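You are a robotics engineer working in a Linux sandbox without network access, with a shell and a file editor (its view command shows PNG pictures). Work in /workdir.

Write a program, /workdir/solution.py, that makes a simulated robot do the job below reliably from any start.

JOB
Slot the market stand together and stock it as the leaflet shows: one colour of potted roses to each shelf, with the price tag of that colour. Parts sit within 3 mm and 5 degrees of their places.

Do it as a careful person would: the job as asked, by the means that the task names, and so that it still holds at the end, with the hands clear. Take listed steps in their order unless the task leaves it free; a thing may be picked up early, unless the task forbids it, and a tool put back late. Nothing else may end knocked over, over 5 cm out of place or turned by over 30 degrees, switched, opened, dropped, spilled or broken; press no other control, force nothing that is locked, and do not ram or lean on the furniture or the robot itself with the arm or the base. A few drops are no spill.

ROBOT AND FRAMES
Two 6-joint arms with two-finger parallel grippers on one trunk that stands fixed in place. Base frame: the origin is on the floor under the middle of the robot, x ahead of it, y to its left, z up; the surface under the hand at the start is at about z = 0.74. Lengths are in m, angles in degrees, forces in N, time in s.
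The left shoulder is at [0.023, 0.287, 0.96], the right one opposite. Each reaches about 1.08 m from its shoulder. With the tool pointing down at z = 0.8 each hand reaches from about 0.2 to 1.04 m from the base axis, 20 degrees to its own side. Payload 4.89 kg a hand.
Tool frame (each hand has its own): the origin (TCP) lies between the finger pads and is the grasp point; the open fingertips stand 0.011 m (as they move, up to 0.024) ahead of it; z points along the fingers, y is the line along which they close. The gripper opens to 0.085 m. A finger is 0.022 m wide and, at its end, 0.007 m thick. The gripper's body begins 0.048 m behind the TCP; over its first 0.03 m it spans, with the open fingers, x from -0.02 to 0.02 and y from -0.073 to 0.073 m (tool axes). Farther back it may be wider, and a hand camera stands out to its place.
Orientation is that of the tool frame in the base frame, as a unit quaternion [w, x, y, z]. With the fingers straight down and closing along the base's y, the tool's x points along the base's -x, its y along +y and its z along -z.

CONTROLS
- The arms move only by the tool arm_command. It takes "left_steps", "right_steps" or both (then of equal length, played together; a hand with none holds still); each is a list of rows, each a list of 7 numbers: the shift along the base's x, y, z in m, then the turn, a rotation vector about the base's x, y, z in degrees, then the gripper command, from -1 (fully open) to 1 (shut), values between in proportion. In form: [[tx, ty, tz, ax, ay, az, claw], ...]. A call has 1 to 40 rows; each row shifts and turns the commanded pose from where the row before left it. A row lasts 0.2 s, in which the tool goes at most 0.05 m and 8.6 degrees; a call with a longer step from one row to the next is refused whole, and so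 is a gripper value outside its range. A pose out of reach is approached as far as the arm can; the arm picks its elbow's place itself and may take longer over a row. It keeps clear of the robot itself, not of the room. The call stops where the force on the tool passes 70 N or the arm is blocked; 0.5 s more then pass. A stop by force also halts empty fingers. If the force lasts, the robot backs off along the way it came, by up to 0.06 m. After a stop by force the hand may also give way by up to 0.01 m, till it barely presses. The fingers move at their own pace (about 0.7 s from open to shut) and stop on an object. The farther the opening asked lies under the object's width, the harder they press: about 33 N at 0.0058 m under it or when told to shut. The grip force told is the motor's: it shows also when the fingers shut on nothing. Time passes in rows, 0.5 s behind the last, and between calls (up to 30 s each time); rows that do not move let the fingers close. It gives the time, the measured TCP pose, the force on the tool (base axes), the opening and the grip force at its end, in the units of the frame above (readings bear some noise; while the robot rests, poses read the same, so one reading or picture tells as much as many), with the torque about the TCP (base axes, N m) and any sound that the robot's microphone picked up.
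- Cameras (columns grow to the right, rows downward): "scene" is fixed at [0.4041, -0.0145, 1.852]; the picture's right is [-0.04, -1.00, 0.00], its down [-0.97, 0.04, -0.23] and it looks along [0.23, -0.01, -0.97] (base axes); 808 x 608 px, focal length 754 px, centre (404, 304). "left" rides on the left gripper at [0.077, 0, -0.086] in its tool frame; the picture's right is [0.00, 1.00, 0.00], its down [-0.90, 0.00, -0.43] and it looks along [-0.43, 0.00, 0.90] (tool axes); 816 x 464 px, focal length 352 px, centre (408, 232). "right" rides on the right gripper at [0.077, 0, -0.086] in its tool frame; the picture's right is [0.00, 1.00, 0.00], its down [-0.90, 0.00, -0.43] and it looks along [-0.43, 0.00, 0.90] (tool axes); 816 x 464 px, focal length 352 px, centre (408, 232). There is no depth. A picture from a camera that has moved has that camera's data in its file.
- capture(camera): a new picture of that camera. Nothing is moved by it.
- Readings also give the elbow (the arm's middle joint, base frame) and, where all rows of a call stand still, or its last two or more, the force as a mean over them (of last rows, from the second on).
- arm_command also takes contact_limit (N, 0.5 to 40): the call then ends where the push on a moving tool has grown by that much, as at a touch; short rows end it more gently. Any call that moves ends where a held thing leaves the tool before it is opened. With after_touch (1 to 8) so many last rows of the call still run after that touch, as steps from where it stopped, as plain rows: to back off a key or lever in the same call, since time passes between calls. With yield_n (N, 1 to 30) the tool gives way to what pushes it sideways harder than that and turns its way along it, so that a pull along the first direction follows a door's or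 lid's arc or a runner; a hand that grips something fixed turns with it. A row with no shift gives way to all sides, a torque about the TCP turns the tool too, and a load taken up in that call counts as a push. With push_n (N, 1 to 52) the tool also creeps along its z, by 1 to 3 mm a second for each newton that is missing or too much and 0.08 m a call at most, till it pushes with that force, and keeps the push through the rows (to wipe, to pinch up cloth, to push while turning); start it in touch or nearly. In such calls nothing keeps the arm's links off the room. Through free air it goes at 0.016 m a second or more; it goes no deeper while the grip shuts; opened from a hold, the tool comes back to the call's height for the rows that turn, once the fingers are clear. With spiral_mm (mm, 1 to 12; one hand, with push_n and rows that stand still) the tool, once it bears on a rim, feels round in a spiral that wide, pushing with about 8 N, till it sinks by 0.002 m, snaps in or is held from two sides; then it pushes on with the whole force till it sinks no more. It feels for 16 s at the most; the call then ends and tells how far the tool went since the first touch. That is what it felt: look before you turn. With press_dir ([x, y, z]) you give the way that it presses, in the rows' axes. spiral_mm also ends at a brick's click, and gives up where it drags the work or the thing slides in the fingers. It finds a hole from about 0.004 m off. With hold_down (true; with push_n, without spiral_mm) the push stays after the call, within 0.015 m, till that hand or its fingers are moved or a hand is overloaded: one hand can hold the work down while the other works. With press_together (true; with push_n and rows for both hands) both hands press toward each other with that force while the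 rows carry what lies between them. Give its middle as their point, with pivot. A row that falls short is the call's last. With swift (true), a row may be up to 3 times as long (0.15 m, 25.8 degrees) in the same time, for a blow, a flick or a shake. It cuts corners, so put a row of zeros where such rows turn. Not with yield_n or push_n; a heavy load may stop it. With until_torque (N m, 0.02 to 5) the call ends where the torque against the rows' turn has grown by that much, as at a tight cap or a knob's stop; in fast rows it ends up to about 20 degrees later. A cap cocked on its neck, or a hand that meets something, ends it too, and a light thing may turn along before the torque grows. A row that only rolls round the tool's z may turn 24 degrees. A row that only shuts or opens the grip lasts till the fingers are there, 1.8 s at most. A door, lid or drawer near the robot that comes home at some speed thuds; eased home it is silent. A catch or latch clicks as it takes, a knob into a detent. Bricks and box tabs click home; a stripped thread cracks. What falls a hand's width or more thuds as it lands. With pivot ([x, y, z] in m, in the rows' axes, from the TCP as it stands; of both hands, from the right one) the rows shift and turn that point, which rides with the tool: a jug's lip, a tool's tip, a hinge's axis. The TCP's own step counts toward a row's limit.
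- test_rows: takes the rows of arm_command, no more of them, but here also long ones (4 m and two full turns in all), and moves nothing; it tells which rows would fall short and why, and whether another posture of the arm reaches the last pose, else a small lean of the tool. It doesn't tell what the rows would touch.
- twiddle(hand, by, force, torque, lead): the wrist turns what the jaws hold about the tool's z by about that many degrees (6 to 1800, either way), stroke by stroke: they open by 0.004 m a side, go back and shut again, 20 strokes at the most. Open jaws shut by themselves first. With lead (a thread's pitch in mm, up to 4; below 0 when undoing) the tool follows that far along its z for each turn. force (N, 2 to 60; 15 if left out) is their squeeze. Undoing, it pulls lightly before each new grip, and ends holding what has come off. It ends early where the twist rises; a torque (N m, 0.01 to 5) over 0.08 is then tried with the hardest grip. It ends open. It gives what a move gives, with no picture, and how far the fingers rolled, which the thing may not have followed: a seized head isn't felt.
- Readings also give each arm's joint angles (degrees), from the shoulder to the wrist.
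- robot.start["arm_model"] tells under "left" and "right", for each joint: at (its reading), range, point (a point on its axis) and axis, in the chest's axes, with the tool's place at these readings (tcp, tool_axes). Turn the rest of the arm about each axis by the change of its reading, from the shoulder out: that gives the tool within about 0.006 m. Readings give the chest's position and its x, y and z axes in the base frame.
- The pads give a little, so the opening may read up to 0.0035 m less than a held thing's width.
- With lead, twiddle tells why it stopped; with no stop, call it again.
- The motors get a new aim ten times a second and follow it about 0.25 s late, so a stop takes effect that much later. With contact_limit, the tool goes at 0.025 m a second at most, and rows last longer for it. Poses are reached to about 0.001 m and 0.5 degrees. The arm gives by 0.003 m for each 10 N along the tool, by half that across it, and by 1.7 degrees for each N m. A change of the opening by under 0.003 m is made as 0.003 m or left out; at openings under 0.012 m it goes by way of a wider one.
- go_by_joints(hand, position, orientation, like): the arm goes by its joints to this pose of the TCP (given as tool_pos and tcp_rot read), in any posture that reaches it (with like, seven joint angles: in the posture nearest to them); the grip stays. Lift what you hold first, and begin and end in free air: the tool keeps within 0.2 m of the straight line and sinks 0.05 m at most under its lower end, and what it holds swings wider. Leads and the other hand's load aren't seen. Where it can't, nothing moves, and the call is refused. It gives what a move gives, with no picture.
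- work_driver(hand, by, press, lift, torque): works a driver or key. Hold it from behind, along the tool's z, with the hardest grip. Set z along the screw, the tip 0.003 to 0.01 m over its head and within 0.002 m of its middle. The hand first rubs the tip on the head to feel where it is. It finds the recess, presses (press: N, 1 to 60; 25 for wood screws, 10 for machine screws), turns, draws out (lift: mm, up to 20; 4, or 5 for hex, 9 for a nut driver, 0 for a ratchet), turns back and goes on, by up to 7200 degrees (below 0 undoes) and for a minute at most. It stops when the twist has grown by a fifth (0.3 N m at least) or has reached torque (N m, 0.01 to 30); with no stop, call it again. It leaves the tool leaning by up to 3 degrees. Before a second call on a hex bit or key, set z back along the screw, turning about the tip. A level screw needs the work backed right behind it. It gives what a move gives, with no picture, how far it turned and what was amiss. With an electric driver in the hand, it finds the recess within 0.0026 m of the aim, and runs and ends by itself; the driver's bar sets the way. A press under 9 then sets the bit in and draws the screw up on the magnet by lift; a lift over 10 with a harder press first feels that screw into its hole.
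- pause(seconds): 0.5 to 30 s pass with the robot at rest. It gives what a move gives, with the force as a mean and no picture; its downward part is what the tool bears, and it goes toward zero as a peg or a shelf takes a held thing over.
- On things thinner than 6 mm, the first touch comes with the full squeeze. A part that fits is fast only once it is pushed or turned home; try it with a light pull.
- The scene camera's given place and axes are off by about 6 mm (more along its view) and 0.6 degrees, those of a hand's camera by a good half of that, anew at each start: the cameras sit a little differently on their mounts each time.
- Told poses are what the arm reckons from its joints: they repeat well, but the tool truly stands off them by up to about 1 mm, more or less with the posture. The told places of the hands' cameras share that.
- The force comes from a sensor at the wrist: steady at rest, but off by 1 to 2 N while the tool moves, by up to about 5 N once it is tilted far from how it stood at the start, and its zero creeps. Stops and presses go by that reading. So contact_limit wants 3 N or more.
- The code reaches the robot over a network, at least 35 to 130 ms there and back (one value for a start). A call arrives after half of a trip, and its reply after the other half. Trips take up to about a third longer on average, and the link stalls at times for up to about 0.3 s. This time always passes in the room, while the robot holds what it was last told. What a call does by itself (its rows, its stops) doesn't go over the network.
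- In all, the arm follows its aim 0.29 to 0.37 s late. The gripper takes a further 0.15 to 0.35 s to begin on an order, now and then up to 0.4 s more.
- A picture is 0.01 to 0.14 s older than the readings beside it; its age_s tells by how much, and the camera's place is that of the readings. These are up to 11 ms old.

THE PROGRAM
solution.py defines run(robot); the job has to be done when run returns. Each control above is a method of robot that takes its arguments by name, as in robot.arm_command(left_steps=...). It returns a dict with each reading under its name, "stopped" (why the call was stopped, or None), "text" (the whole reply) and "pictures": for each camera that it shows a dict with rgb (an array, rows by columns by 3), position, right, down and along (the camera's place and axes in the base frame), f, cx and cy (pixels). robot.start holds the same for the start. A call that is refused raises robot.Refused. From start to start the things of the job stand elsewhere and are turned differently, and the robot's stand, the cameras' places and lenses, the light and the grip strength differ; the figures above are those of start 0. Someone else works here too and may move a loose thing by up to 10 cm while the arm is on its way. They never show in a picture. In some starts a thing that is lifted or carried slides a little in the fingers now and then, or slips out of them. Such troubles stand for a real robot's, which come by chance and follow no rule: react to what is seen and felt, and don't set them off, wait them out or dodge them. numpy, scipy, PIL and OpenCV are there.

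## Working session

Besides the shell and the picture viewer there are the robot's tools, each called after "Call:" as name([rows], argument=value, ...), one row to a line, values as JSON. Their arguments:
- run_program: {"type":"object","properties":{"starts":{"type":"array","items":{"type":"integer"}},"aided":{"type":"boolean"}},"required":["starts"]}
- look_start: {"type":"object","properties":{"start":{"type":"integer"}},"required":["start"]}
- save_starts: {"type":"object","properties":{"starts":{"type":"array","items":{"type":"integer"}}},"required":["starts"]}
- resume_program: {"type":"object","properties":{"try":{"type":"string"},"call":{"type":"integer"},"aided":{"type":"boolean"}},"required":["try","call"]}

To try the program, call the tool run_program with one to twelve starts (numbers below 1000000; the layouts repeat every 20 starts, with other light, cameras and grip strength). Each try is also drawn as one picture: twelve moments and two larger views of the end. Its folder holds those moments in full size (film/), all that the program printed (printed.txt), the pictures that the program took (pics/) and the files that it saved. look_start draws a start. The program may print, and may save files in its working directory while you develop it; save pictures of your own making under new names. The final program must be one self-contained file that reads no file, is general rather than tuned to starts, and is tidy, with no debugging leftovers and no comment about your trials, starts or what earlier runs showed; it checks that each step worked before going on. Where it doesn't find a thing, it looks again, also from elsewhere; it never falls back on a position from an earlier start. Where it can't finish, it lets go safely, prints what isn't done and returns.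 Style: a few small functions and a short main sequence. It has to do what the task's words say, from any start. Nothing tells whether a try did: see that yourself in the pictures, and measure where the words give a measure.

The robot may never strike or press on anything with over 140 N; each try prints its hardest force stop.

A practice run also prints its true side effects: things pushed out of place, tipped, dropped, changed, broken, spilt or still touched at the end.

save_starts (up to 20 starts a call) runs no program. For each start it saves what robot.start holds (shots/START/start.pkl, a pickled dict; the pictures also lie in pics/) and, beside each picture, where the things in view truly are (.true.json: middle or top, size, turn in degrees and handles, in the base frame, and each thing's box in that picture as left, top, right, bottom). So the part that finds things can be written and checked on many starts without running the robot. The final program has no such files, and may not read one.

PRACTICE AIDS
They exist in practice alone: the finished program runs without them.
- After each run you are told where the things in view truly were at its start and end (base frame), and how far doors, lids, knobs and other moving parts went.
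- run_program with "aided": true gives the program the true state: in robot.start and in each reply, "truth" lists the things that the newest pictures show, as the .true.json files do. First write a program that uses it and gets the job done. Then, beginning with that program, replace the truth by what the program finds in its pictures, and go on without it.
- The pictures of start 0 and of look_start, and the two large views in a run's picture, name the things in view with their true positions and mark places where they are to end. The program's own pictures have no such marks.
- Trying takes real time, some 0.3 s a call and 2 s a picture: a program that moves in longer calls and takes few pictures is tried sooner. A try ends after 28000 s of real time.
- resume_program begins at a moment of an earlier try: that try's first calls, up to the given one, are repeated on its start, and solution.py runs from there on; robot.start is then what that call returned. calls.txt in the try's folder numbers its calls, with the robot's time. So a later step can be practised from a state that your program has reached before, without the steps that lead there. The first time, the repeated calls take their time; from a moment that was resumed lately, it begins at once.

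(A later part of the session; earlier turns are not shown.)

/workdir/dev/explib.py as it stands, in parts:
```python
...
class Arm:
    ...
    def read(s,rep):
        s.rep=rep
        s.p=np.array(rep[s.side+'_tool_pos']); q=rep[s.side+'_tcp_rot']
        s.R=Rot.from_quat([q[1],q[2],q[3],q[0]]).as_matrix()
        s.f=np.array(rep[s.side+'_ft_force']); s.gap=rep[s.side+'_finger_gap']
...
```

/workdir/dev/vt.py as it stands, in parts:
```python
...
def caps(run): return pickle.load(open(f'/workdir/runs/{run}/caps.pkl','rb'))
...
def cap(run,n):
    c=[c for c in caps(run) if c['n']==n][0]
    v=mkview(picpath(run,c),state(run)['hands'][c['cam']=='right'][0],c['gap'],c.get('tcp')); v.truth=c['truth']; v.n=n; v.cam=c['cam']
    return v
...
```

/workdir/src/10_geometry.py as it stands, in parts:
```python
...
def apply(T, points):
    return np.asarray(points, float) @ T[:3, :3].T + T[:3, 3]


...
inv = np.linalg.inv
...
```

```bash
cd /workdir; cat src/60_steps.py; cat dev/trace.py
```

```text
# ---------------------------------------------------------------- choosing a hand and a grasp

PICK_LOOK = 60
HARD = 9
Plan = namedtuple('Plan', 'cost hand pose twin grasp goal', defaults=[None] * 5)


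def lookout(kind, seat):
    """The tool's pose over a seat from which the camera sees both the held thing and the stand."""
    aside, height = kind.lookout
    return shift(*aside * seat[:2, 0], kind.depth + height) @ seat


def early(grasp, held):
    """How far over its seat a thing is let go, so that the fingertips stay above their floor."""
    return max(grasp.floor - lowest(finger_boxes(grasp.opening), inv(held)).min(), 0)


def strain(hand, pose, above, boxes, cloud, ground):
    """How awkward it is to bring the gripper's boxes to a pose and away again; infinite if the arm can't."""
    ease = hand.ease(pose, cloud)
    if ease < 4 or (ease := min(ease, hand.ease(above))) < 4:
        return np.inf
    swept = [raised(pose, h) for h in (0, 0.01, 0.025, 0.05, 0.09)] + [pose @ at(z=-20), pose @ at(z=-45)]
    swept += [raised(above, h) for h in (0, 0.04, 0.1)]
    heights, fingers = lowest(boxes, pose), boxes[:, 2, 1] > 0  # the fingertips may just touch the ground
    room = min(clearance(boxes, swept, cloud), *np.where(fingers, 3 * (heights - ground) + 5 * MM, heights - TRAY))
    return max(25 - ease, 0) / 10 + max(5 - room / MM, 0) / 2 + max(-room / MM, 0) * 2


def plan(room, kind, poses, goals, grasps):
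    """The easiest way to bring one of the things at these poses to one of the goals."""
    def from_above(T):
        return T[2, 2] < 0.05 and abs(T[2, 1]) < 0.6

    options, strains, clouds = [], {}, [room.cloud(but=pose) for pose in poses]
    for (k, pose), twin, grasp in itertools.product(enumerate(poses), kind.twins, grasps):
        start = pose @ twin @ grasp.pose
        if from_above(start) and early(grasp, inv(grasp.pose)) < kind.depth * 0.65:
            cost = grasp.cost + 4 * sum(np.abs(start - snag).max() < 0.3 and distance(start[:3, 3], snag[:3, 3]) < 0.015
                                        for snag in room.snags)
            for hand, goal in itertools.product(room.hands, goals):
                across = max(0, -hand.side * (pose[1, 3] - room.stand[1, 3])) / 0.1
                turning = np.arccos(np.clip(np.sum((pose @ twin * goal)[:3, :3]) / 2 - 0.5, -1, 1)) / np.pi
                options.append((Plan(cost + across + turning, hand, pose, twin, grasp, goal), k))
    best = Plan(np.inf)
    for option, k in sorted(options, key=lambda pair: pair[0].cost):
        cost, hand, pose, twin, grasp, goal = option
        start, end = pose @ twin @ grasp.pose, raised(goal @ grasp.pose, early(grasp, inv(grasp.pose)))
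        ground = TRAY if apply(pose, kind.shape.points)[:, 2].min() > TRAY - 4 * MM else TABLE
        for T, above, floor in ((start, start @ at(z=-PICK_LOOK), ground), (end, lookout(kind, end), TRAY)):
            key = hand, k, grasp.opening, *(T[:3] * 500).round().flat
            if cost < min(best.cost, 3 * HARD) and key not in strains:
                strains[key] = strain(hand, T, above, gripper_boxes(grasp.opening, filled=T is start), clouds[k], floor)
            cost += strains.get(key, np.inf)
        if cost < min(best.cost, 3 * HARD):
            best = option._replace(cost=cost)
    return best


# ---------------------------------------------------------------- picking and placing

RINGS = [(0, 0)] + disc(0, 0, 1.2 * MM, 6) + disc(0, 0, 2.3 * MM, 9)


def pick(room, kind, choice):
    """Look at the thing once more and take it. Returns the hand."""
    _, hand, pose, twin, grasp, _ = choice
    spot, hand.grasp = middle(kind.shape, pose), grasp
    hand.grip(grasp.opening, wait=False)
    view = room.look_from(hand, pose @ twin @ grasp.pose @ at(z=-PICK_LOOK))
    room.forget(kind, spot, MM)
    room.snags.append(pose @ twin @ grasp.pose)
    seen = kind.confirm(view, pose, room.things())
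    if seen is None:
        raise Trouble('it is not where it was', spot)
    target, advance = seen @ twin @ grasp.pose, finger_reach(grasp.width) - finger_reach(grasp.opening)
    if hand.go(target @ at(z=8 - PICK_LOOK), target, pace=0.005, contact_limit=5):
        if (inv(hand.pose) @ target)[2, 3] > grasp.spare + MM:
            hand.go(target @ at(z=-PICK_LOOK))
            raise Trouble('the fingers met something', spot)
        hand.go(hand.aim @ shift(z=-advance))
    hand.grip(max(grasp.width - kind.squeeze, 0))
    hand.load, hand.origin, hand.held = kind, seen @ twin, inv(grasp.pose)
    hand.held[[0, 2], 3] = (inv(hand.pose) @ hand.origin)[[0, 2], 3]
    if not hand.holds():
        hand.release()
        raise Trouble('the fingers did not close on it', spot)
    room.snags.pop()
    if laid_out(kind, pose):
        vacate(room, kind, seen)
    return hand


def laid_out(kind, pose):
    return pose[2, 2] > 0.99 and abs(pose[2, 3] - kind.rest) < MM


def vacate(room, kind, pose):
    """Note the places that a thing has left free. A side's slots take it either way round, and they also take tags."""
    if kind is SIDE_BOARD:
        room.vacant[SIDE] += [pose, pose @ at(spin=180)]
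        room.vacant[TAG] += [pose @ at(0, y, 0, spin=90) for y in FOOT_SLOT_Y]
        room.vacant[ROSE].append(shift(*pose[:3, 3] + 0.022 * unit(room.stand[:3, 3] - pose[:3, 3])))
    elif kind.shape is not TAG:
        room.vacant[kind.shape].append(pose)


def sight_load(hand, view):
    """Take from a view how the held thing sits in the fingers."""
    held = hand.load.in_hand(view, hand.held)
    if held is None:
        raise Trouble('it is not seen in the fingers')
    hand.held = held


def lay_down(room, hand, goal):
    """Set the held thing down at a pose on the tray."""
    kind, view = hand.load, room.look_from(hand, raised(goal @ inv(hand.held), 0.035))
    with contextlib.suppress(Trouble):
        sight_load(hand, view)
    with contextlib.suppress(Trouble):
        insert(hand, goal @ inv(hand.held))
    hand.release()
    room.loose[kind].append(goal)


def rearrange(room, kind):
    """Move a thing that is hard to take to a free place: upright, or else lying handily. Tells whether it did."""
    places = room.vacant[kind.shape]
    for pose in sorted(room.loose[kind], key=lambda T: laid_out(kind, T)):
        cloud = room.cloud(but=pose)
        gaps = [cloud.query(middle(kind.shape, T))[0] for T in places]
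        free = [places[k] for k in np.argsort(gaps)[-4:] if gaps[k] > 0.03]
        if not free or laid_out(kind, pose) and any(distance(pose[:3, 3], T[:3, 3]) < 5 * MM for T in places):
            continue
        upright = [T @ twin for T in free for twin in kind.twins]
        choice = plan(room, kind, [pose], upright, kind.regrasps)
        if choice.cost > HARD:
            lying = (T @ rest for rest in kind.lying for T in ([room.stand @ at(20)] if kind is SIDE_BOARD else free))
            handy = (T for T in lying if plan(room, kind, [T], upright, kind.regrasps).cost < HARD - 2)
            choice = min(choice, plan(room, kind, [pose], list(itertools.islice(handy, 4)), kind.regrasps), key=lambda c: c.cost)
        if choice.cost < HARD + 3:
            lay_down(room, pick(room, kind, choice), choice.goal)
            return True
    return False


def by_stand(room, spot):
    return distance(spot[:2], room.stand[:2, 3]) < 0.17


def fetch(room, kind, goal):
    """Take a thing for this goal; one that may lie on the stand or on others comes first. Returns the hand."""
    if not room.loose[kind]:
        room.seek([kind])
    for _ in range(3):
        blocking = [T for T in room.loose[kind]
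                    if by_stand(room, middle(kind.shape, T)) or kind.colour == 'wood' and not laid_out(kind, T)]
        choice = plan(room, kind, blocking or room.loose[kind], [goal], kind.grasps)
        if choice.cost < HARD or not rearrange(room, kind):
            break
    if not room.loose[kind]:
        raise Trouble('it is not to be seen')
    if choice.hand is None:
        raise Trouble('it is out of reach', middle(kind.shape, room.loose[kind].pop()))
    return pick(room, kind, choice)


def line_up(room, hand, place):
    """Look at the held thing and the stand in one picture. Returns the tool's pose with the thing in its place."""
    kind = hand.load
    view = room.look_from(hand, lookout(kind, room.stand @ place @ inv(hand.held)))
    sight_load(hand, view)
    if early(hand.grasp, hand.held) > kind.depth * 0.75:
        raise Trouble('it sits too deep in the fingers')
    room.sight_stand([view], (kind.shape, view.tool @ hand.held))
    return room.stand @ place @ inv(hand.held)


def hover(hand, pose):
    """Come down to a pose close over a seat, and correct the arm until it reads right there."""
    way = at_height(pose, hand.aim[2, 3] - 3 * MM), pose
    for _ in range(3):
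        if hand.go(*way, pace=0.005, contact_limit=5):
            raise Trouble('it met something on the way down')
        if distance(hand.pose[:2, 3], pose[:2, 3]) < 0.6 * MM:
            return
        hand.aim, way = shift(*(hand.pose - hand.aim)[:3, 3]) @ hand.aim, [pose]


def sink(hand, *targets, **options):
    """Take the held thing down through these poses. One that can swing in the fingers is then looked at."""
    hand.go(*targets, **options)
    if hand.load.swings:
        seen = hand.load.in_hand(hand.look(), hand.held)
        if seen is None or distance(seen[:3, 3], hand.held[:3, 3]) > 2 * MM:
            raise Trouble('it has shifted in the fingers')
    return hand.pose[2, 3]


def insert(hand, seat):
    """Lower the held thing into its seat. Where it catches, try round about with light taps for the way in."""
    kind, stop = hand.load, early(hand.grasp, hand.held)
    z, home = np.inf, seat[2, 3] + max(kind.slack, min(stop + 1.5 * MM, kind.depth - 2.2 * MM))
    hover(hand, raised(seat, kind.depth + 4 * MM))
    for _ in range(5):
        z = rim = min(z, sink(hand, raised(seat, stop or -1.5 * MM), pace=0.0025, contact_limit=4))
        for x, y in RINGS:
            if z >= home:
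                over = at_height(shift(x, y) @ seat, rim + 1.3 * MM)
                z = sink(hand, at_height(hand.aim, over[2, 3]), over, raised(over, -3.7 * MM))
            if z < home:
                return
            if z < rim - 1.1 * MM:
                seat = shift(x, y) @ seat
                break
            rim = max(rim, z)
        else:
            break
    raise Trouble('it does not go in')


def put(room, hand, place):
    """Bring the held thing into its place and let go; after a miss, look again."""
    for tries_left in reversed(range(4)):
        try:
            insert(hand, line_up(room, hand, place))
            return hand.release()
        except Trouble as trouble:
            if not (hand.load and tries_left):
                raise
            if trouble.spot is not None:
                room.sight_stand(room.circle(trouble.spot))


def verify(room, kind, place, views):
    """Count a step as done if the views show the thing in its place. One that sits badly there is noted as loose."""
    room.sight_stand(views, (kind.shape, room.stand @ place))
    goal = room.stand @ place
    room.forget(kind, middle(kind.shape, goal), 0.02)
    seen = kind.over_seat(views, goal, room.things())
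    if seen is not None and distance(apply(seen, kind.marks), apply(goal, kind.marks)).max() < 3 * MM:
        room.built.append((kind, place))
        return True
    if seen is not None and kind not in ROSES.values():
        room.loose[kind].append(seen)
    return False


def check(room, kind, hand, place):
    """Look at the thing just set in."""
    goal = room.stand @ place
    if kind.colour == 'wood':
        target = shift(*room.stand[:2, 3], goal[2, 3] + 0.15 + 0.08 * (kind is SIDE_BOARD)) @ turn('y', 10) @ DOWN
    else:
        target = raised(hand.aim, 0.04)
    if not verify(room, kind, place, [room.look_from(hand, target)]):
        raise Trouble('it does not sit in its place', middle(kind.shape, goal))


def recover(room, kind, place, spot):
    """After a mishap, put back what is held and look at the spot: the thing may even be in its place."""
    for hand in room.hands:
        if hand.load:
            spot = middle(hand.load.shape, hand.origin)
            lay_down(room, hand, hand.origin)
            room.forget(kind, spot, MM)
    if spot is not None:
        views = room.circle(spot)
        if by_stand(room, spot):
            verify(room, kind, place, views)
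        room.rescan(views, spot, [kind])
        room.seek([kind])


def set_in(room, kind, place):
    """Do one step of the leaflet, trying again after a mishap. Tells whether it is done."""
    spot = None
    for tries_left in reversed(range(6)):
        try:
            recover(room, kind, place, spot)
            if tries_left and not room.filled(place):
                hand = fetch(room, kind, room.stand @ place)
                put(room, hand, place)
                check(room, kind, hand, place)
            break
        except Trouble as trouble:
            print(f'{kind.name}: {trouble}')
            spot = None if room.filled(place) else trouble.spot
    return room.filled(place)


def review(room):
    """Look at the stand from all round, and take off the list whatever is no longer in its place."""
    views = room.circle(room.stand[:3, 3])
    for kind, place in room.built[len(FRAME):]:
        room.built = [step for step in room.built if step[1] is not place]
        verify(room, kind, place, views)


def withdraw(room):
    """Set down anything still held, take the hands clear and tell what is not done."""
    for hand in room.hands:
        with contextlib.suppress(Trouble, room.robot.Refused):
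            if hand.load:
                hand.go(at_height(hand.aim, TRAY), pace=0.005, contact_limit=4)
                hand.release()
            room.park(hand)
    for kind, _ in room.undone():
        print('not done:', kind.name)


def run(robot):
    room = Room(robot)
    try:
        room.explore()
        if all(set_in(room, kind, place) for kind, place in FRAME):
            for _ in range(2):
                if [set_in(room, kind, place) for kind, place in room.undone()]:
                    review(room)
    except (Trouble, robot.Refused) as trouble:
        print('stopped:', trouble)
    withdraw(room)

# ======== dev tracing
import time, os, pickle, traceback
np.set_printoptions(precision=2,suppress=True,linewidth=170)
_S={'n':0,'t':0,'room':None,'seat':None,'rep':{}}
_RESUME=None
_DROP={}
def P(*a):
    with open('log.txt','a') as f: print('[%d %.0f]'%(_S['n'],_S['t']),*a,file=f)
_K=np.array([1e3,1e3,1e3,1,1,1])
def mm6(T): return as_six(T)*_K
def heading(T): return np.degrees(np.arctan2(T[1, 0], T[0, 0]))
def xyzh(T): return np.r_[T[:3,3]*1e3,heading(T)]
class _Robot:
    def __init__(s,r): s.r=r; s.start=r.start; s.Refused=r.Refused
    def __getattr__(s,name):
        def call(**k):
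            rep=getattr(s.r,name)(**k); _S['n']+=1; _S['t']=rep.get('clock',_S['t'])
            if name!='capture': _S['rep']=rep; _S['truth']=rep.get('truth')
            else:
                c=k['camera']; _S[c]=_S.get(c,0)+1; P('  capture',c)
                h=getattr(_S['room'],c,None)
                _S.setdefault('caps',[]).append(dict(n=_S['n'],cam=c,k=_S[c],gap=h and h.gap,tcp=h and h.pose[:3,3],truth=rep.get('truth')))
                pickle.dump(_S['caps'],open('caps.pkl','wb'))
            return rep
        return call
def _wrap(name,before=None,after=None,owner=None):
    f=getattr(owner,name) if owner else globals()[name]
    def g(*a,**k):
        if before: before(*a,**k)
        t=time.time()
        try: r=f(*a,**k)
        except Trouble as e:
            _S['seat']=None
            if not getattr(e,'told',0): P('TROUBLE in',name,e,None if e.spot is None else (e.spot*1e3).round())
            e.told=1; raise
        _S['dt']=time.time()-t
        try: after and after(r,*a,**k)
        except Exception as e: P('tracefail',name,e)
        return r
    setattr(owner,name,g) if owner else globals().update({name:g})
def _sent(r,h,steps,**o):
    rep=_S['rep']
    if not steps: return
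    extra=[l for l in rep['text'].split('\n') if not l.startswith(('left','right','chest','clock','stopped','stops so')) and l.strip()]
    if o or r or extra or len(steps)==1 or _S['seat'] is not None:
        P('   ',h.name[0],len(steps),'CL%d'%o['contact_limit'] if o else '',(h.pose[:3,3]*1e3).round(1) if _S['seat'] is None else 'e %s'%(step_to(_S['seat'],h.pose)*_K).round(1),'F',np.array(rep[h.name+'_ft_force']),'gap %.1f'%(h.gap*1e3),'TOUCH' if r and 'changed by as much' in r else (r or '')[:110],*extra)
_wrap('send',after=_sent,owner=Hand)
def _snap(room,*a):
    st=dict(stand=room.stand,built=[i for i,(k,T) in enumerate(FRAME+STOCK) if room.filled(T)],loose={k.name:v for k,v in room.loose.items()},
            vacant=[room.vacant[s] for s in (ROSE,TAG,SIDE,SHELF,SIGN)],snags=room.snags,
            hands=[(h.lens.copy(),h.claw,h.bound,h.aim,h.chain.__dict__) for h in room.hands])
    pickle.dump(st,open('state_%d.pkl'%_S['n'],'wb'))
def _tilt(T): return np.degrees(np.arccos(np.clip(T[2,2],-1,1)))
def _loose(room,kinds=KINDS): return {k.name:[xyzh(T).round().astype(int).tolist()+(['TILT %.0f'%_tilt(T)] if T[2,2]<0.995 else []) for T in room.loose[k]] for k in kinds if room.loose[k]}
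def _lacks(room): return 'LACKS',[k.name for k in KINDS if room.lacks(k)]
_wrap('__init__',lambda room,r:_S.update(room=room),owner=Room)
_wrap('set_in',lambda room,kind,place:(_snap(room),P('=====',kind.name,(place[:3,3]*1e3).round())))
_wrap('plan',after=lambda r,room,kind,*a:P('  plan %.1f'%r.cost,*(() if r.hand is None else (r.hand.name,'at',xyzh(r.pose).round(),'grasp',mm6(r.grasp.pose@DOWN).round(),'tool',mm6(r.pose@r.twin@r.grasp.pose@DOWN).round()))))
for _n in ('fetch','put','check','pick','line_up'): _wrap(_n)
_wrap('lay_down',lambda room,h,g:P('LAYDOWN',xyzh(g).round(),'tilt %.0f'%_tilt(g)))
_wrap('recover',lambda room,k,p,spot:spot is None or P('RECOVER',(spot*1e3).round()))
_wrap('review',lambda room:(_snap(room),P('===== review')))
_wrap('insert',lambda h,seat:(_S.update(seat=seat,n0=_S['n'])),lambda r,h,seat:(_S.update(seat=None),P('  inserted',h.load.name,'calls',_S['n']-_S['n0'],(step_to(seat,h.pose)*_K).round(1),'early %.1f'%(early(h.grasp,h.held)*1e3))))
_wrap('calibrate',after=lambda r,room,h:P('calib',h.name,len(r),xyzh(room.stand),h.lens*_K,'bound %.3f'%h.bound),owner=Room)
_wrap('take_stock',after=lambda r,room,v:P('stock',len(v),'%.0fs'%_S['dt'],_loose(room),*_lacks(room)),owner=Room)
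_wrap('rescan',after=lambda r,room,v,spot,kinds:P('rescan',len(v),(spot*1e3).round(),'%.0fs'%_S['dt'],_loose(room,dict.fromkeys([*ROSES.values(),*kinds])),*_lacks(room)),owner=Room)
_wrap('stray',after=lambda r,room,v,c,vis:r is None or P('stray',c.name,(r*1e3).round()),owner=Room)
_wrap('sight_stand',lambda room,*a:_S.update(stand=room.stand),lambda r,room,v,*a:P('  stand',len(v),'q%.2f'%_S['q'],mm6(inv(_S['stand'])@room.stand)[[0,1,5]]),owner=Room)
_wrap('fit',after=lambda r,*a,**k:_S.update(q=r[0]))
_d=lambda a,b:None if b is None else mm6(inv(a)@b).round(1)
for _c in (Board,Rose):
    _wrap('over_seat',after=lambda r,k,v,seat,o:P('  over_seat',k.name,_d(seat,r),*(() if r is None else ('miss %.1f'%(1e3*distance(apply(r,k.marks),apply(seat,k.marks)).max()),))),owner=_c)
_wrap('confirm',after=lambda r,k,v,g,o:P('  confirm',k.name,'q%.2f'%_S['q'],_d(g,r)),owner=Board)
_wrap('confirm',after=lambda r,k,v,g,o,within=None:within or P('  confirm',k.name,None if r is None else ((r-g)[:2,3]*1e3).round(1)),owner=Rose)
_wrap('in_hand',after=lambda r,k,v,held:P('  in_hand',k.name,None if r is None else (step_to(held,r)*_K).round(1)),owner=Board)
_line_up=line_up
def line_up(room,hand,place):
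    i=[k for k,(_,T) in enumerate(FRAME+STOCK) if T is place][0]
    if _DROP.get(i):
        share,height=_DROP[i].pop(0)
        if height is None:
            def send(steps,**o):
                del hand.send
                hand.send(steps[:max(1,int(round(share*len(steps))))]); P('FORCED DROP at',xyzh(hand.pose).round()); hand.grip(WIDE)
            hand.send=send
            return _line_up(room,hand,place)
        to=lookout(hand.load,room.stand@place@inv(hand.held)); T=stepped(hand.aim,step_to(hand.aim,to)*share)
        room.travel(hand,at_height(T,max(T[2,3],hand.aim[2,3]+height))); P('FORCED DROP'); hand.grip(WIDE)
    return _line_up(room,hand,place)
_explore=Room.explore
def _restore(room):
    if not _RESUME: return _explore(room)
    st=pickle.load(open(_RESUME,'rb')); kinds={k.name:k for k in KINDS}
    room.stand=st['stand']; room.built=[(FRAME+STOCK)[i] for i in st['built']]; room.loose={kinds[n]:v for n,v in st['loose'].items()}
    room.vacant.update(zip((ROSE,TAG,SIDE,SHELF,SIGN),st['vacant'])); room.snags=st['snags']; room.headroom=LOW
    for h,(lens,claw,bound,aim,ch) in zip(room.hands,st['hands']):
        h.lens[:]=lens; h.claw=claw; h.bound=bound; h.aim=aim; h.chain.__dict__.update(ch)
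Room.explore=_restore
_run=run
def run(robot):
    if 'arm_model' not in robot.start: robot.start['arm_model']=pickle.load(open('/workdir/shots/0/start.pkl','rb'))['arm_model']
    try: _run(_Robot(robot)); P('END')
    except Exception:
        P(traceback.format_exc()); print('EXC',traceback.format_exc()[-300:])
```

```bash
cd /workdir; ls runs | tail -30 | tr '\n' ' '; cat dev/lg.sh dev/sum.sh; cat dev/t43.py dev/t44.py; cat dev/vt.py
```

```text
020_start43 020_start44 020_start45 020_start51 020_start55 020_start57 021_start12 021_start19 021_start42 021_start60 021_start63 021_start66 021_start67 021_start68 021_start69 021_start70 021_start73 021_start76 022_start12 022_start19 022_start42 022_start60 022_start63 022_start66 022_start67 022_start68 022_start69 022_start70 022_start73 022_start76 #!/bin/bash
cut -c1-${W:-210} /workdir/runs/$1/log.txt | sed "s/stopped in row [0-9]* ([a-z]* hand)://; s/  */ /g; s/\[ /[/g; s/ \]/]/g; s/-0\. /0 /g; s/\. / /g; s/\.\]/]/g"
#!/bin/bash
# sum.sh RUNPREFIX: troubles, pecks, misses per start
for d in /workdir/runs/$1_start*; do r=$(basename $d); echo "== $r $(tail -1 $d/log.txt | cut -c1-30) pecks: $(grep -a inserted $d/log.txt | awk '{for(i=1;i<=NF;i++) if($i=="calls" && $(i+1)>2) printf "%s:%s ", $(i-1), $(i+1)}') maxmiss: $(grep -ao 'miss [0-9.]*' $d/log.txt | sort -k2 -n | tail -2 | tr -d 'mis\n')"
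W=170 /workdir/dev/lg.sh $r | grep -aE "TROUBLE|LAYDOWN|leant|thud|Error|FORCED|stray|plan [0-9]{2}\.|over_seat.*None"; done
"""in-hand dataset -> dev/inhand.pkl"""
exec(open('/workdir/dev/vt.py').read())
import re
kinds={k.name:k for k in KINDS}; out=[]
for f in sorted(glob.glob('/workdir/runs/*/log.txt')):
    R=f.split('/')[3]
    if R[:3]<'015' or R[:3] in('018','019'): continue
    cs={c['n']:c for c in caps(R)}; g=None
    for l in open(f,errors='ignore'):
        m=re.search(r' plan .* grasp \[([^\]]*)\]',l)
        if m: g=np.array(m[1].split(),float)
        m=re.match(r'\[(\d+) \d+\]\s+in_hand ([a-z ]*?) (\[.*|None)',l)
        if m and g is not None:
            n=int(m[1]); k=kinds[m[2]]; G=nudge(g*[MM,MM,MM,1,1,1])@DOWN
            gs=min([*k.grasps,*k.regrasps],key=lambda q:np.abs(q.pose-G).sum()+20*distance(q.pose[:3,3],G[:3,3])); g=None
            if n not in cs or np.abs(gs.pose-G).max()>.03: continue
            v=cap(R,n); held=inv(gs.pose); mid=middle(k.shape,held); tr=None
            if k.shape is TAG: mid=apply(held,(0,0,9*MM))
            for t in v.truth or []:
                p=apply(inv(v.tool),t['centre'])-mid
                if k.name.split()[-1] in t['name'].split()[1:] and np.linalg.norm(p)<.03: tr=p*1e3
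            out.append((R,n,k.name,held,tr,m[3]))
pickle.dump(out,open('/workdir/dev/inhand.pkl','wb'))
for name in ('side','shelf','sign','tag'):
    S=[o for o in out if o[2].endswith(name)]; T=np.array([o[4] for o in S if o[4] is not None]).reshape(-1,3)
    print(name,len(S),len(T),np.median(T,0) if len(T) else '')
    for o in S:
        if o[4] is not None and np.abs(o[4]-np.median(T,0)).max()>2 or o[4] is None and (o[5]=='None' or np.abs(np.array(o[5].strip('[]').split(),float)).max()>2): print('  ',o[0],o[1],o[4] if o[4] is None else o[4].round(),re.sub(' +',' ',o[5]))
exec(open('/workdir/dev/vt.py').read())
D=pickle.load(open('/workdir/dev/inhand.pkl','rb')); kinds={k.name:k for k in KINDS}
def support(view,shape,T,colour,way):
    points,pixels,across,strength=match_edges(view,shape,T,colour,(),2)
    here=view.project(apply(T,points)); pull=np.abs(((view.project(apply(T,points)+MM*way)-here)*across).sum(1))**2
    miss=((pixels-here)*across).sum(1)
    return np.sum(pull*np.clip(strength/0.15,0,1)*np.exp(-(miss/1.5)**2))/(pull.sum()+1e-9)
name=sys.argv[1]; rng=np.random.default_rng(0)
for R,n,kn,held,tr,old in D:
    if not kn.endswith(name): continue
    odd=tr is not None and abs(tr[2])>2.4
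    if not odd and rng.random()>.12: continue
    v=cap(R,n); k=kinds[kn]; row=[]
    for far in range(-2,17):
        sh,T=k._fit([v],v.tool@at(z=far)@held,k.play,(),frame=v.tool)
        row.append(support(v,k.shape,T,k.colour,v.tool[:3,2]))
    print(R[:3]+'_'+R[9:],n,'true',None if tr is None else round(tr[2]),'best',np.argmax(row)-2,' '.join('%2d'%(100*r) for r in row))
import sys,glob,json,os,pickle,time
sys.path.insert(0,'/workdir/dev')
import util
for f in sorted(glob.glob('/workdir/src/*.py')): exec(compile(open(f).read(),f,'exec'))
np.set_printoptions(precision=2,suppress=True,linewidth=170)
def mkview(path,lens,gap=0.085,tcp=None):
    c=util.load(path)
    if 'scene' in path: return View(c)
    told=shift(*c['position']); told[:3,:3]=Rotation.from_matrix(np.column_stack([c['right'],c['down'],c['along']])).as_matrix()
    return View(c,lens,(told@inv(CAMERA_MOUNT))[:3,3] if tcp is None else tcp,gap)
def truth(s):
    th={}
    for c in ['scene','left','right']:
        for t in json.load(open(f'/workdir/shots/{s%20}/pics/000_{c}.true.json'))['things']: th[(t['name'],tuple(t['centre']))]=t
    return list(th.values())
def mm6(T): return as_six(T)*[1e3,1e3,1e3,1,1,1]
def xyzh(T): return np.r_[T[:3,3]*1e3,heading(T)]
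def draw(view,items,scale=2,others=(),mask=True):
    im=view.rgb.clip(0,255).astype(np.uint8).copy()
    if mask: im[view.free==0]=im[view.free==0]//2+np.array([0,50,0],np.uint8)
    im=cv2.resize(im,None,fx=scale,fy=scale,interpolation=cv2.INTER_CUBIC)
    for part,T in items:
        pts,pix,ac,sg=visible_edges(view,part,T,'wood',[o for o in list(items)+list(others) if o[1] is not T and hasattr(o[0],'hides')])
        for p,s in zip(pix,sg):
            q=((p+0.5)*scale-0.5).round().astype(int)
            if np.abs(q).max()<1e5: cv2.circle(im,tuple(map(int,q)),1,{1:(0,255,0),-1:(255,0,255),0:(0,255,255)}[int(s)],-1)
    return im
def pics(run,cam): return sorted(p for p in glob.glob(f'/workdir/runs/{run}/pics/*_{cam}.png'))
def orth(v,T,xr,yr,res,ax=(0,1),w=0):
    xs=np.arange(xr[0],xr[1],res); ys=np.arange(yr[1],yr[0],-res)
    P=np.full((len(ys),len(xs),3),float(w)); P[...,ax[0]]=xs[None]; P[...,ax[1]]=ys[:,None]
    uv=v.project(apply(T,P)).astype(np.float32)
    return cv2.remap(v.rgb,uv,None,cv2.INTER_CUBIC).clip(0,255).astype(np.uint8)
def blobs(im,xr,yr,res,thr,lo=20,hi=1000):
    g=im.astype(float).mean(2); m=(g<thr).astype(np.uint8)
    n,lab,st,cen=cv2.connectedComponentsWithStats(m)
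    return [np.round([(xr[0]+cen[i,0]*res)*1e3,(yr[1]-cen[i,1]*res)*1e3,st[i,2]*res*1e3,st[i,3]*res*1e3],1) for i in range(1,n) if lo*1e-6<st[i,4]*res*res<hi*1e-6]
LS=(3.5,3.5,7,.4,.4,.4)
def edge_offsets(acc,views,part,T,others=(),reach=2):
    """per outline segment: how far (mm) the seen edge lies outside the model's"""
    for v in views:
        pts,pix,ac,st=match_edges(v,part,T,'wood',others,reach)
        if not len(pts): continue
        uv=(pts@part.basis.T)
        e=part.ends-part.starts; d=uv[:,None,:2]-part.starts
        s=np.clip((d*e).sum(2)/(e*e).sum(1),0,1); seg=np.linalg.norm(d-s[...,None]*e,axis=2).argmin(1)
        n=np.c_[unit(e)[:,1],-unit(e)[:,0],np.zeros(len(e))][seg]@part.basis
        p0=v.project(apply(T,pts)); g=((v.project(apply(T,pts+MM*n))-p0)*ac).sum(1); r=((pix-p0)*ac).sum(1)
        onface=np.abs(uv[:,2,None]-part.depths).min(1)<1e-6
        for k,a,b,c,o in zip(seg,r,g,st,onface):
            if c>0.05 and abs(b)>0.5 and o: acc.setdefault(k,[]).append(a/b)
def report(acc,part,minlen=2.5):
    for k in sorted(acc):
        a,b=part.starts[k]*1e3,part.ends[k]*1e3
        if np.linalg.norm(a-b)>minlen and len(acc[k])>3: print(f'({a[0]:.1f},{a[1]:.1f})-({b[0]:.1f},{b[1]:.1f}) {np.median(acc[k]):+.2f} n{len(acc[k])}',end=' | ')
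    print()
def caps(run): return pickle.load(open(f'/workdir/runs/{run}/caps.pkl','rb'))
def picpath(run,c):
    ps=sorted(glob.glob(f"/workdir/runs/{run}/pics/*_{c['cam']}.png"),key=lambda p:int(os.path.basename(p).split('_')[0]))
    n=sum(d['cam']==c['cam'] for d in caps(run))
    return ps[len(ps)-n+c['k']-1]
def state(run,n=10**9):
    ps=sorted((int(p.split('_')[-1][:-4]),p) for p in glob.glob(f'/workdir/runs/{run}/state_*.pkl'))
    return pickle.load(open(([p for k,p in ps if k<=n] or [ps[0][1]])[-1],'rb'))
def cap(run,n):
    c=[c for c in caps(run) if c['n']==n][0]
    v=mkview(picpath(run,c),state(run)['hands'][c['cam']=='right'][0],c['gap'],c.get('tcp')); v.truth=c['truth']; v.n=n; v.cam=c['cam']
    return v
def show(ims,cols=2,name='v'):
    h=max(i.shape[0] for i in ims); w=max(i.shape[1] for i in ims)
    ims=[np.pad(i.astype(np.uint8),((0,h-i.shape[0]),(0,w-i.shape[1]),(0,0))) for i in ims]
    while len(ims)%cols: ims.append(ims[0]*0)
    util.save(f'/workdir/dev/{name}.png',np.vstack([np.hstack(ims[k:k+cols]) for k in range(0,len(ims),cols)]))
def label(im,t):
    im=np.ascontiguousarray(im.astype(np.uint8)); cv2.putText(im,str(t),(5,20),0,0.6,(255,255,0),2); return im
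def heading(T): return np.degrees(np.arctan2(T[1, 0], T[0, 0]))

class FakeRobot:
    class Refused(Exception): pass
    def __init__(s,n): s.start=pickle.load(open(f'/workdir/shots/{n%20}/start.pkl','rb'))
def mkroom(run,n):
    room=Room(FakeRobot(int(run.split('start')[1]))); st=state(run,n); kinds={k.name:k for k in KINDS}
    room.stand=st['stand']; room.built=[(FRAME+STOCK)[i] for i in st['built']]; room.loose={kinds[n]:v for n,v in st['loose'].items()}
    room.vacant.update(zip((ROSE,TAG,SIDE,SHELF,SIGN),st['vacant'])); room.snags=st['snags']; room.headroom=LOW
    for h,(lens,claw,bound,aim,ch) in zip(room.hands,st['hands']):
        h.lens[:]=lens; h.claw=claw; h.bound=bound; h.aim=aim; h.chain.__dict__.update(ch)
    return room
```

```bash
cd /workdir; W=170 dev/lg.sh 022_start76 2>/dev/null | head -90 || ls runs
```

```text
[0 0] layout 16 {1: [(0.25, None)], 11: [(0.4, None)]}
[3 4] capture left
[5 6] capture left
[7 7] capture left
[9 11] capture left
[11 14] capture left
[13 18] capture left
[15 24] capture left
[17 27] capture left
[17 27] calib left 8 [719.02 -82.06 758 -98.9] [1.96 -2.64 10.99 -0.33 0.05 0.15] bound 0.585
[20 34] capture right
[22 36] capture right
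[24 38] capture right
[26 41] capture right
[28 44] capture right
[30 48] capture right
[32 53] capture right
[34 57] capture right
[34 57] calib right 8 [719.42 -82.28 758 -98.87] [-2.07 -1.03 2.75 -0.02 -0.01 -0.12] bound 0.730
[34 57] stock 16 56s {'side': [[697, -510, 758, -86], [694, -465, 758, -86]], 'shelf': [[678, 200, 770, -4], [689, 345, 770, -4], [684, 273, 770, -4]], 'purple rose': [[6
[36 82] capture scene
[36 82] stray red rose [554 -483 778]
[38 84] capture right
[40 88] capture right
[42 92] capture right
[44 97] capture right
[46 100] capture right
[46 100] rescan 5 [554 -483 778] 1s {'purple rose': [[639, -294, 758, 0], [647, -418, 758, 0], [575, -360, 758, 0]], 'red rose': [[711, -351, 758, 0], [564, -310, 75
[46 100] stray yellow rose [844 -497 778]
[48 106] capture right
[50 109] capture right
[52 114] capture right
[54 119] capture right
[54 119] rescan 4 [844 -497 778] 1s {'purple rose': [[639, -294, 758, 0], [647, -418, 758, 0], [575, -360, 758, 0]], 'red rose': [[711, -351, 758, 0], [564, -310, 75
[56 122] capture right
[58 127] capture right
[60 129] capture right
[60 129] stock 3 5s {'side': [[697, -510, 758, -86], [694, -465, 758, -86]], 'shelf': [[678, 200, 770, -4], [689, 345, 770, -4], [684, 273, 770, -4]], 'purple rose': [[63
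[62 138] capture right
[64 141] capture right
[66 143] capture right
[68 147] capture right
[68 147] stock 4 7s {'side': [[697, -510, 758, -86], [694, -465, 758, -86]], 'shelf': [[678, 200, 770, -4], [689, 345, 770, -4], [684, 273, 770, -4]], 'sign': [[673, 132,
[68 147] ===== side [-110 0 0]
[68 147] plan 0.1 right at [697 -510 758 -86] grasp [0 29 104 0 0 90] tool [726 -508 862 0 0 4]
[70 158] capture right
[70 158] confirm side q0.62 [0 -0.4 0 0 0 0]
[71 163] r 15 CL5 [726 -508.3 863.4] F [0.3 0.1 0] gap 20.1 
[72 165] r 1 [725.9 -508.3 863.5] F [0.1 0.1 0.2] gap 5.9 
[74 170] capture right
[74 170] in_hand side [-0.9 -0.2 0.2 -0.1 -0.2 0]
[74 170] stand 1 q0.96 [0.08 -0.09 -0]
[75 178] r 27 CL5 e [-0.6 0.2 16.4 -0.2 0.1 0.1] F [-1.1 0.1 -0.4] gap 5.9 
[76 179] r 2 CL5 e [0.3 0.1 16.2 0 0.2 0] F [-1.7 0.3 -0.3] gap 5.9 
[77 181] r 8 CL4 e [0.6 0.2 7.7 -0.2 -0.2 0.1] F [0.1 0.3 -1.1] gap 5.9 TOUCH
[78 183] r 6 e [0.1 -0.1 6.6 0.2 -0.1 0.1] F [-1.2 0.5 2.6] gap 5.9 
[79 185] r 6 e [0.9 -0.3 6.7 0.2 0.1 -0] F [-2.2 0 2.6] gap 5.9 
[80 187] r 6 e [0.7 0.5 6.5 0.1 0 -0] F [-1.1 -0.2 2.6] gap 5.9 
[81 188] r 4 CL4 e [0.6 0.4 6.4 0.2 0 -0] F [-0.3 -0.2 1.3] gap 5.9 TOUCH
[82 190] r 6 e [0.5 1.1 6.7 -0.1 0 0] F [-1.9 -1.5 5.2] gap 5.9 
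[83 193] r 6 e [1.5 1.5 7 0 0.2 0] F [-3.7 -1 4.5] gap 5.9 
[84 195] r 6 e [1 2 6.6 -0.1 0 0] F [-1.9 -1.1 3.5] gap 5.9 
[85 197] r 6 e [0.5 2.2 6.6 0.1 0 0.1] F [-0.6 -0.9 3.1] gap 5.9 
[86 199] r 6 e [0 1.5 6.5 0.2 0 0.1] F [-0.1 -0.3 2.6] gap 5.9 
[87 201] r 6 e [0.2 1 6.5 0.3 0.1 0.1] F [-1.6 0.1 3.2] gap 5.9 
[88 204] r 6 e [0.6 0.8 6.6 0.2 0.1 0.1] F [-1.8 0.4 2.7] gap 5.9 
[89 206] r 6 e [2.5 1.2 6.7 0.1 0.2 -0] F [-3.2 -0.7 2.6] gap 5.9 
[90 208] r 6 e [2.2 2.9 6.6 -0.3 0.1 -0.1] F [-1.8 -1.6 3.5] gap 5.9 
[91 210] r 6 e [1.3 3.8 6.4 -0.3 0.1 0] F [1.2 -1.8 3.1] gap 5.9 
[92 212] r 6 e [-0.3 3.8 6.5 -0.2 0.1 0.1] F [0.3 -0.5 1.7] gap 5.9 
[93 215] r 6 e [-1 2.3 6.4 0.1 0 0.1] F [1.3 0.3 2.5] gap 5.9 
[94 217] r 6 e [-1.4 1.2 6.4 0.1 0.1 -0.1] F [-1 1.3 3.5] gap 5.9 
[95 219] r 6 e [-0.3 -0.1 6.4 0.1 0.2 -0.1] F [-1.1 1.2 3.3] gap 5.9 
[96 221] r 6 e [0.9 -0.6 6.5 0.1 0.4 -0.2] F [-1.7 1 3.4] gap 5.9 
[97 223] r 6 e [2.2 0.1 6.9 0.1 0.6 -0.2] F [-2.4 1 3.3] gap 5.9 
[97 223] TROUBLE in insert it does not go in None
[99 226] capture right
[99 226] in_hand side [0.4 0.1 0.1 0 0 0.1]
[99 226] stand 1 q0.95 [-0.61 0.15 -0.31]
[100 233] r 28 CL5 e [0.1 -0.1 15.5 0.1 0.2 -0.1] F [0.2 -0.1 -0.7] gap 5.9 
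[101 235] r 8 CL4 e [0.3 -0.1 9.9 0.1 0.2 -0.1] F [0.4 0.2 0.3] gap 5.9 TOUCH
[102 237] r 6 e [0.3 0 9.8 0.1 0.1 -0.1] F [-0.5 0.3 3.4] gap 5.9 
[103 239] r 6 e [0.6 0.4 9.8 0 0.3 -0.1] F [-1.7 0.1 3.2] gap 5.9 
[104 241] r 6 e [0.9 0.8 9.9 0.2 -0.2 -0.1] F [-0.3 -0.3 2.4] gap 5.9 
[105 244] r 6 e [-0.4 1.5 10.1 0.1 -0.3 0] F [0.6 -0.3 2.7] gap 5.9 
[106 246] r 6 e [-1.7 0.7 9.7 0.2 -0.1 0] F [0.2 0.3 2.7] gap 5.9 
[107 248] r 6 e [-1.3 -0.4 9.8 0.2 0 0] F [-1.3 0.6 3.3] gap 5.9 
[108 250] r 6 e [0 -0.5 9.9 0 0 0] F [-2.1 0.6 2.9] gap 5.9 
[109 252] r 6 e [1.8 0.4 10.1 -0.1 0 0] F [-3.3 0.1 2.9] gap 5.9 
[110 254] r 6 e [1.3 1.5 10 -0.2 -0.2 0] F [-2.2 -0.3 3] gap 5.9 
```

```bash
cd /workdir; W=150 dev/lg.sh 022_start76 | awk -F'[][ ]' '$2>=118' | grep -av " r [46] " | head -70; cat > dev/t46.py <<'E'
exec(open('/workdir/dev/vt.py').read())
R=sys.argv[1]
for c in caps(R):
    if int(sys.argv[2])<=c['n']<=int(sys.argv[3]) and c['cam']!='scene':
        v=cap(R,c['n'])
        print(c['n'],[ (np.round(t['centre'],3).tolist(), (apply(inv(v.tool),t['centre'])*1e3).round().tolist()) for t in v.truth or [] if sys.argv[4] in t['name']])
E
python3 dev/t46.py 022_start76 70 200 side
```

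```text
[119 271] capture right
[119 271] in_hand side [0.3 0.7 2.7 -0.4 -0.2 0.1]
[119 271] stand 1 q0.94 [0.18 0.41 -0.12]
[120 278] r 28 CL5 e [0.2 -0.5 15.5 0.1 -0.1 0] F [0.9 1 -0.8] gap 5.9 
[121 280] r 8 CL4 e [0.4 -0.2 7.4 0.1 -0.1 0] F [0.2 0.6 0] gap 5.9 TOUCH
[137 314] TROUBLE in insert it does not go in None
[139 317] capture right
[139 317] in_hand side [-0.2 0.2 0.1 -0.1 -0.1 -0]
[139 317] stand 1 q0.94 [1.67 0.12 -0.18]
[140 324] r 28 CL5 e [-0.6 -0.2 15.2 0 -0.2 -0.1] F [1.7 1 -0.9] gap 5.9 
[141 325] r 2 CL5 e [-0.4 0.1 16 -0.1 -0.1 0] F [0.9 0.8 -1.1] gap 5.9 
[142 327] r 8 CL4 e [-0.5 0.3 6.9 -0.1 -0.2 0] F [0.8 0.7 0.3] gap 5.9 TOUCH
[158 360] TROUBLE in insert it does not go in None
[158 360] LAYDOWN [697 -510 758 -86] tilt 0
[160 366] capture right
[160 366] in_hand side [-0.2 0 0.1 0 -0.1 -0.2]
[161 369] r 7 CL5 e [0.3 -1.1 18.5 0 -0.1 -0.3] F [1 0.5 0.1] gap 5.9 TOUCH
[161 369] TROUBLE in insert it met something on the way down None
[162 371] r 1 [727 -508.8 884.9] F [0.8 0.5 -0.5] gap 20.1 
[165 376] r 1 [666.5 -509.9 960] F [1.2 0.8 -0.6] gap 85.3 
[166 376] capture right
[168 379] capture right
[170 382] capture right
[172 387] capture right
[174 390] capture right
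[174 390] rescan 5 [698 -510 837] 108s {'purple rose': [[639, -294, 758, 0], [647, -418, 758, 0], [575, -360, 758, 0]], 'red rose': [[711, -351, 
[176 423] capture scene
[178 425] capture right
[180 428] capture right
[182 430] capture right
[182 430] stock 3 2s {'side': [[694, -465, 758, -86], [697, -516, 758, -89]], 'shelf': [[678, 200, 770, -4], [689, 345, 770, -4], [684, 273, 770, -4]]
[182 430] plan 0.1 right at [697 -516 758 -89] grasp [0 29 104 0 0 90] tool [726 -515 862 0 0 1]
[184 435] capture right
[184 435] confirm side q0.36 None
[184 435] TROUBLE in pick it is not where it was [698 -516 837]
[184 435] RECOVER [698 -516 837]
[186 439] r 1 [667.6 -515.3 960.5] F [1.2 1.2 -1.1] gap 85.3 
[187 439] capture right
[189 442] capture right
[191 445] capture right
[193 450] capture right
[195 453] capture right
[195 453] rescan 5 [698 -516 837] 107s {'purple rose': [[639, -294, 758, 0], [647, -418, 758, 0], [575, -360, 758, 0]], 'red rose': [[711, -351, 
[197 485] capture scene
[199 488] capture right
[201 490] capture right
[203 492] capture right
[203 492] stock 3 2s {'side': [[694, -465, 758, -86], [697, -516, 758, -89]], 'shelf': [[678, 200, 770, -4], [689, 345, 770, -4], [684, 273, 770, -4]]
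[203 492] plan 0.1 right at [694 -465 758 -86] grasp [0 29 104 0 0 90] tool [723 -463 862 0 0 4]
[205 497] capture right
[205 497] confirm side q0.72 [-0.3 -0.5 0 0 0 0]
[206 501] r 15 CL5 [722.7 -462.7 862.2] F [0.7 0.8 -0.2] gap 20.1 
[207 503] r 1 [722.6 -462.7 862.3] F [0.8 0.6 0] gap 5.9 
[209 508] capture right
[209 508] in_hand side [0.2 -0.1 0.1 -0.1 -0.1 0.2]
[209 508] stand 1 q0.92 [1.69 0.8 -0.25]
[210 515] r 28 CL5 e [0.3 -0.6 15 -0.1 -0.3 -0.1] F [0.2 0.4 -1.1] gap 5.9 
[211 516] r 2 CL5 e [-0.3 0.1 16.2 -0.1 -0.3 -0.1] F [0.8 0.7 -1.1] gap 5.9 
[212 519] r 8 CL4 e [-0.3 0.2 0 0 -0.2 -0.1] F [0.9 0.2 1.6] gap 5.9 
[212 519] inserted side calls 3 [-0.3 0.2 0 0 -0.2 -0.1] early 0.0
[213 520] r 1 [767.5 18.5 861.1] F [0.7 0.8 -0.5] gap 20.1 
[216 524] capture right
[216 524] stand 1 q0.91 [0.02 0.02 -0.04]
[216 524] over_seat side [0 -0.3 -0.5 -0.1 -0.2 0.1] miss 0.9
[216 524] ===== side [110 0 0]
[216 524] plan 1.3 right at [697 -516 758 -89] grasp [0 22 102 24 -24 88] tool [719 -516 860 0 -30 1]
[218 528] capture right
[218 528] confirm side q0.34 None
[218 528] TROUBLE in pick it is not where it was [698 -516 837]
[218 528] RECOVER [698 -516 837]
70 [([0.695, -0.465, 0.837], [28.0, 46.0, 86.0]), ([0.698, -0.51, 0.837], [28.0, 1.0, 86.0])]
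74 [([0.695, -0.465, 0.837], [-53.0, -491.0, 121.0]), ([0.688, 0.034, 0.922], [28.0, 1.0, 34.0])]
99 [([0.695, -0.465, 0.837], [-58.0, -492.0, 118.0]), ([0.687, 0.034, 0.923], [28.0, -0.0, 33.0])]
119 [([0.695, -0.465, 0.837], [-56.0, -493.0, 120.0]), ([0.688, 0.035, 0.919], [29.0, -0.0, 36.0])]
139 [([0.695, -0.465, 0.837], [-57.0, -490.0, 128.0]), ([0.689, 0.034, 0.922], [28.0, 0.0, 36.0])]
160 [([0.695, -0.465, 0.837], [27.0, 46.0, 64.0]), ([0.697, -0.51, 0.865], [29.0, 1.0, 36.0])]
166 [([0.695, -0.465, 0.837], [-29.0, 45.0, 123.0]), ([0.698, -0.516, 0.837], [-32.0, -6.0, 123.0])]
168 [([0.695, -0.465, 0.837], [-60.0, 33.0, 81.0]), ([0.698, -0.516, 0.837], [-28.0, -5.0, 72.0])]
170 [([0.695, -0.465, 0.837], [-54.0, -5.0, 78.0]), ([0.698, -0.516, 0.837], [-4.0, 1.0, 78.0])]
172 [([0.695, -0.465, 0.837], [-56.0, 44.0, 100.0]), ([0.698, -0.516, 0.837], [-58.0, -7.0, 102.0])]
174 [([0.695, -0.465, 0.837], [4.0, 24.0, 109.0]), ([0.698, -0.516, 0.837], [-39.0, -3.0, 113.0])]
178 [([0.695, -0.465, 0.837], [-176.0, -225.0, 215.0]), ([0.698, -0.516, 0.837], [-179.0, -276.0, 215.0])]
180 [([0.695, -0.465, 0.837], [-18.0, -105.0, 243.0]), ([0.698, -0.516, 0.837], [-21.0, -156.0, 243.0])]
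182 [([0.695, -0.465, 0.837], [30.0, -265.0, 253.0]), ([0.698, -0.516, 0.837], [27.0, -316.0, 252.0])]
184 [([0.695, -0.465, 0.837], [28.0, 50.0, 85.0]), ([0.698, -0.516, 0.837], [26.0, -1.0, 85.0])]
187 [([0.695, -0.465, 0.837], [-28.0, 51.0, 123.0]), ([0.698, -0.516, 0.837], [-31.0, -0.0, 123.0])]
189 [([0.695, -0.465, 0.837], [-64.0, 38.0, 81.0]), ([0.698, -0.516, 0.837], [-31.0, -0.0, 73.0])]
191 [([0.695, -0.465, 0.837], [-59.0, -6.0, 79.0]), ([0.698, -0.516, 0.837], [-8.0, 0.0, 79.0])]
193 [([0.695, -0.465, 0.837], [-57.0, 50.0, 99.0]), ([0.698, -0.516, 0.837], [-59.0, -1.0, 100.0])]
195 [([0.695, -0.465, 0.837], [10.0, 26.0, 109.0]), ([0.698, -0.516, 0.837], [-34.0, -1.0, 113.0])]
199 [([0.695, -0.465, 0.837], [-176.0, -224.0, 216.0]), ([0.698, -0.516, 0.837], [-179.0, -275.0, 216.0])]
```

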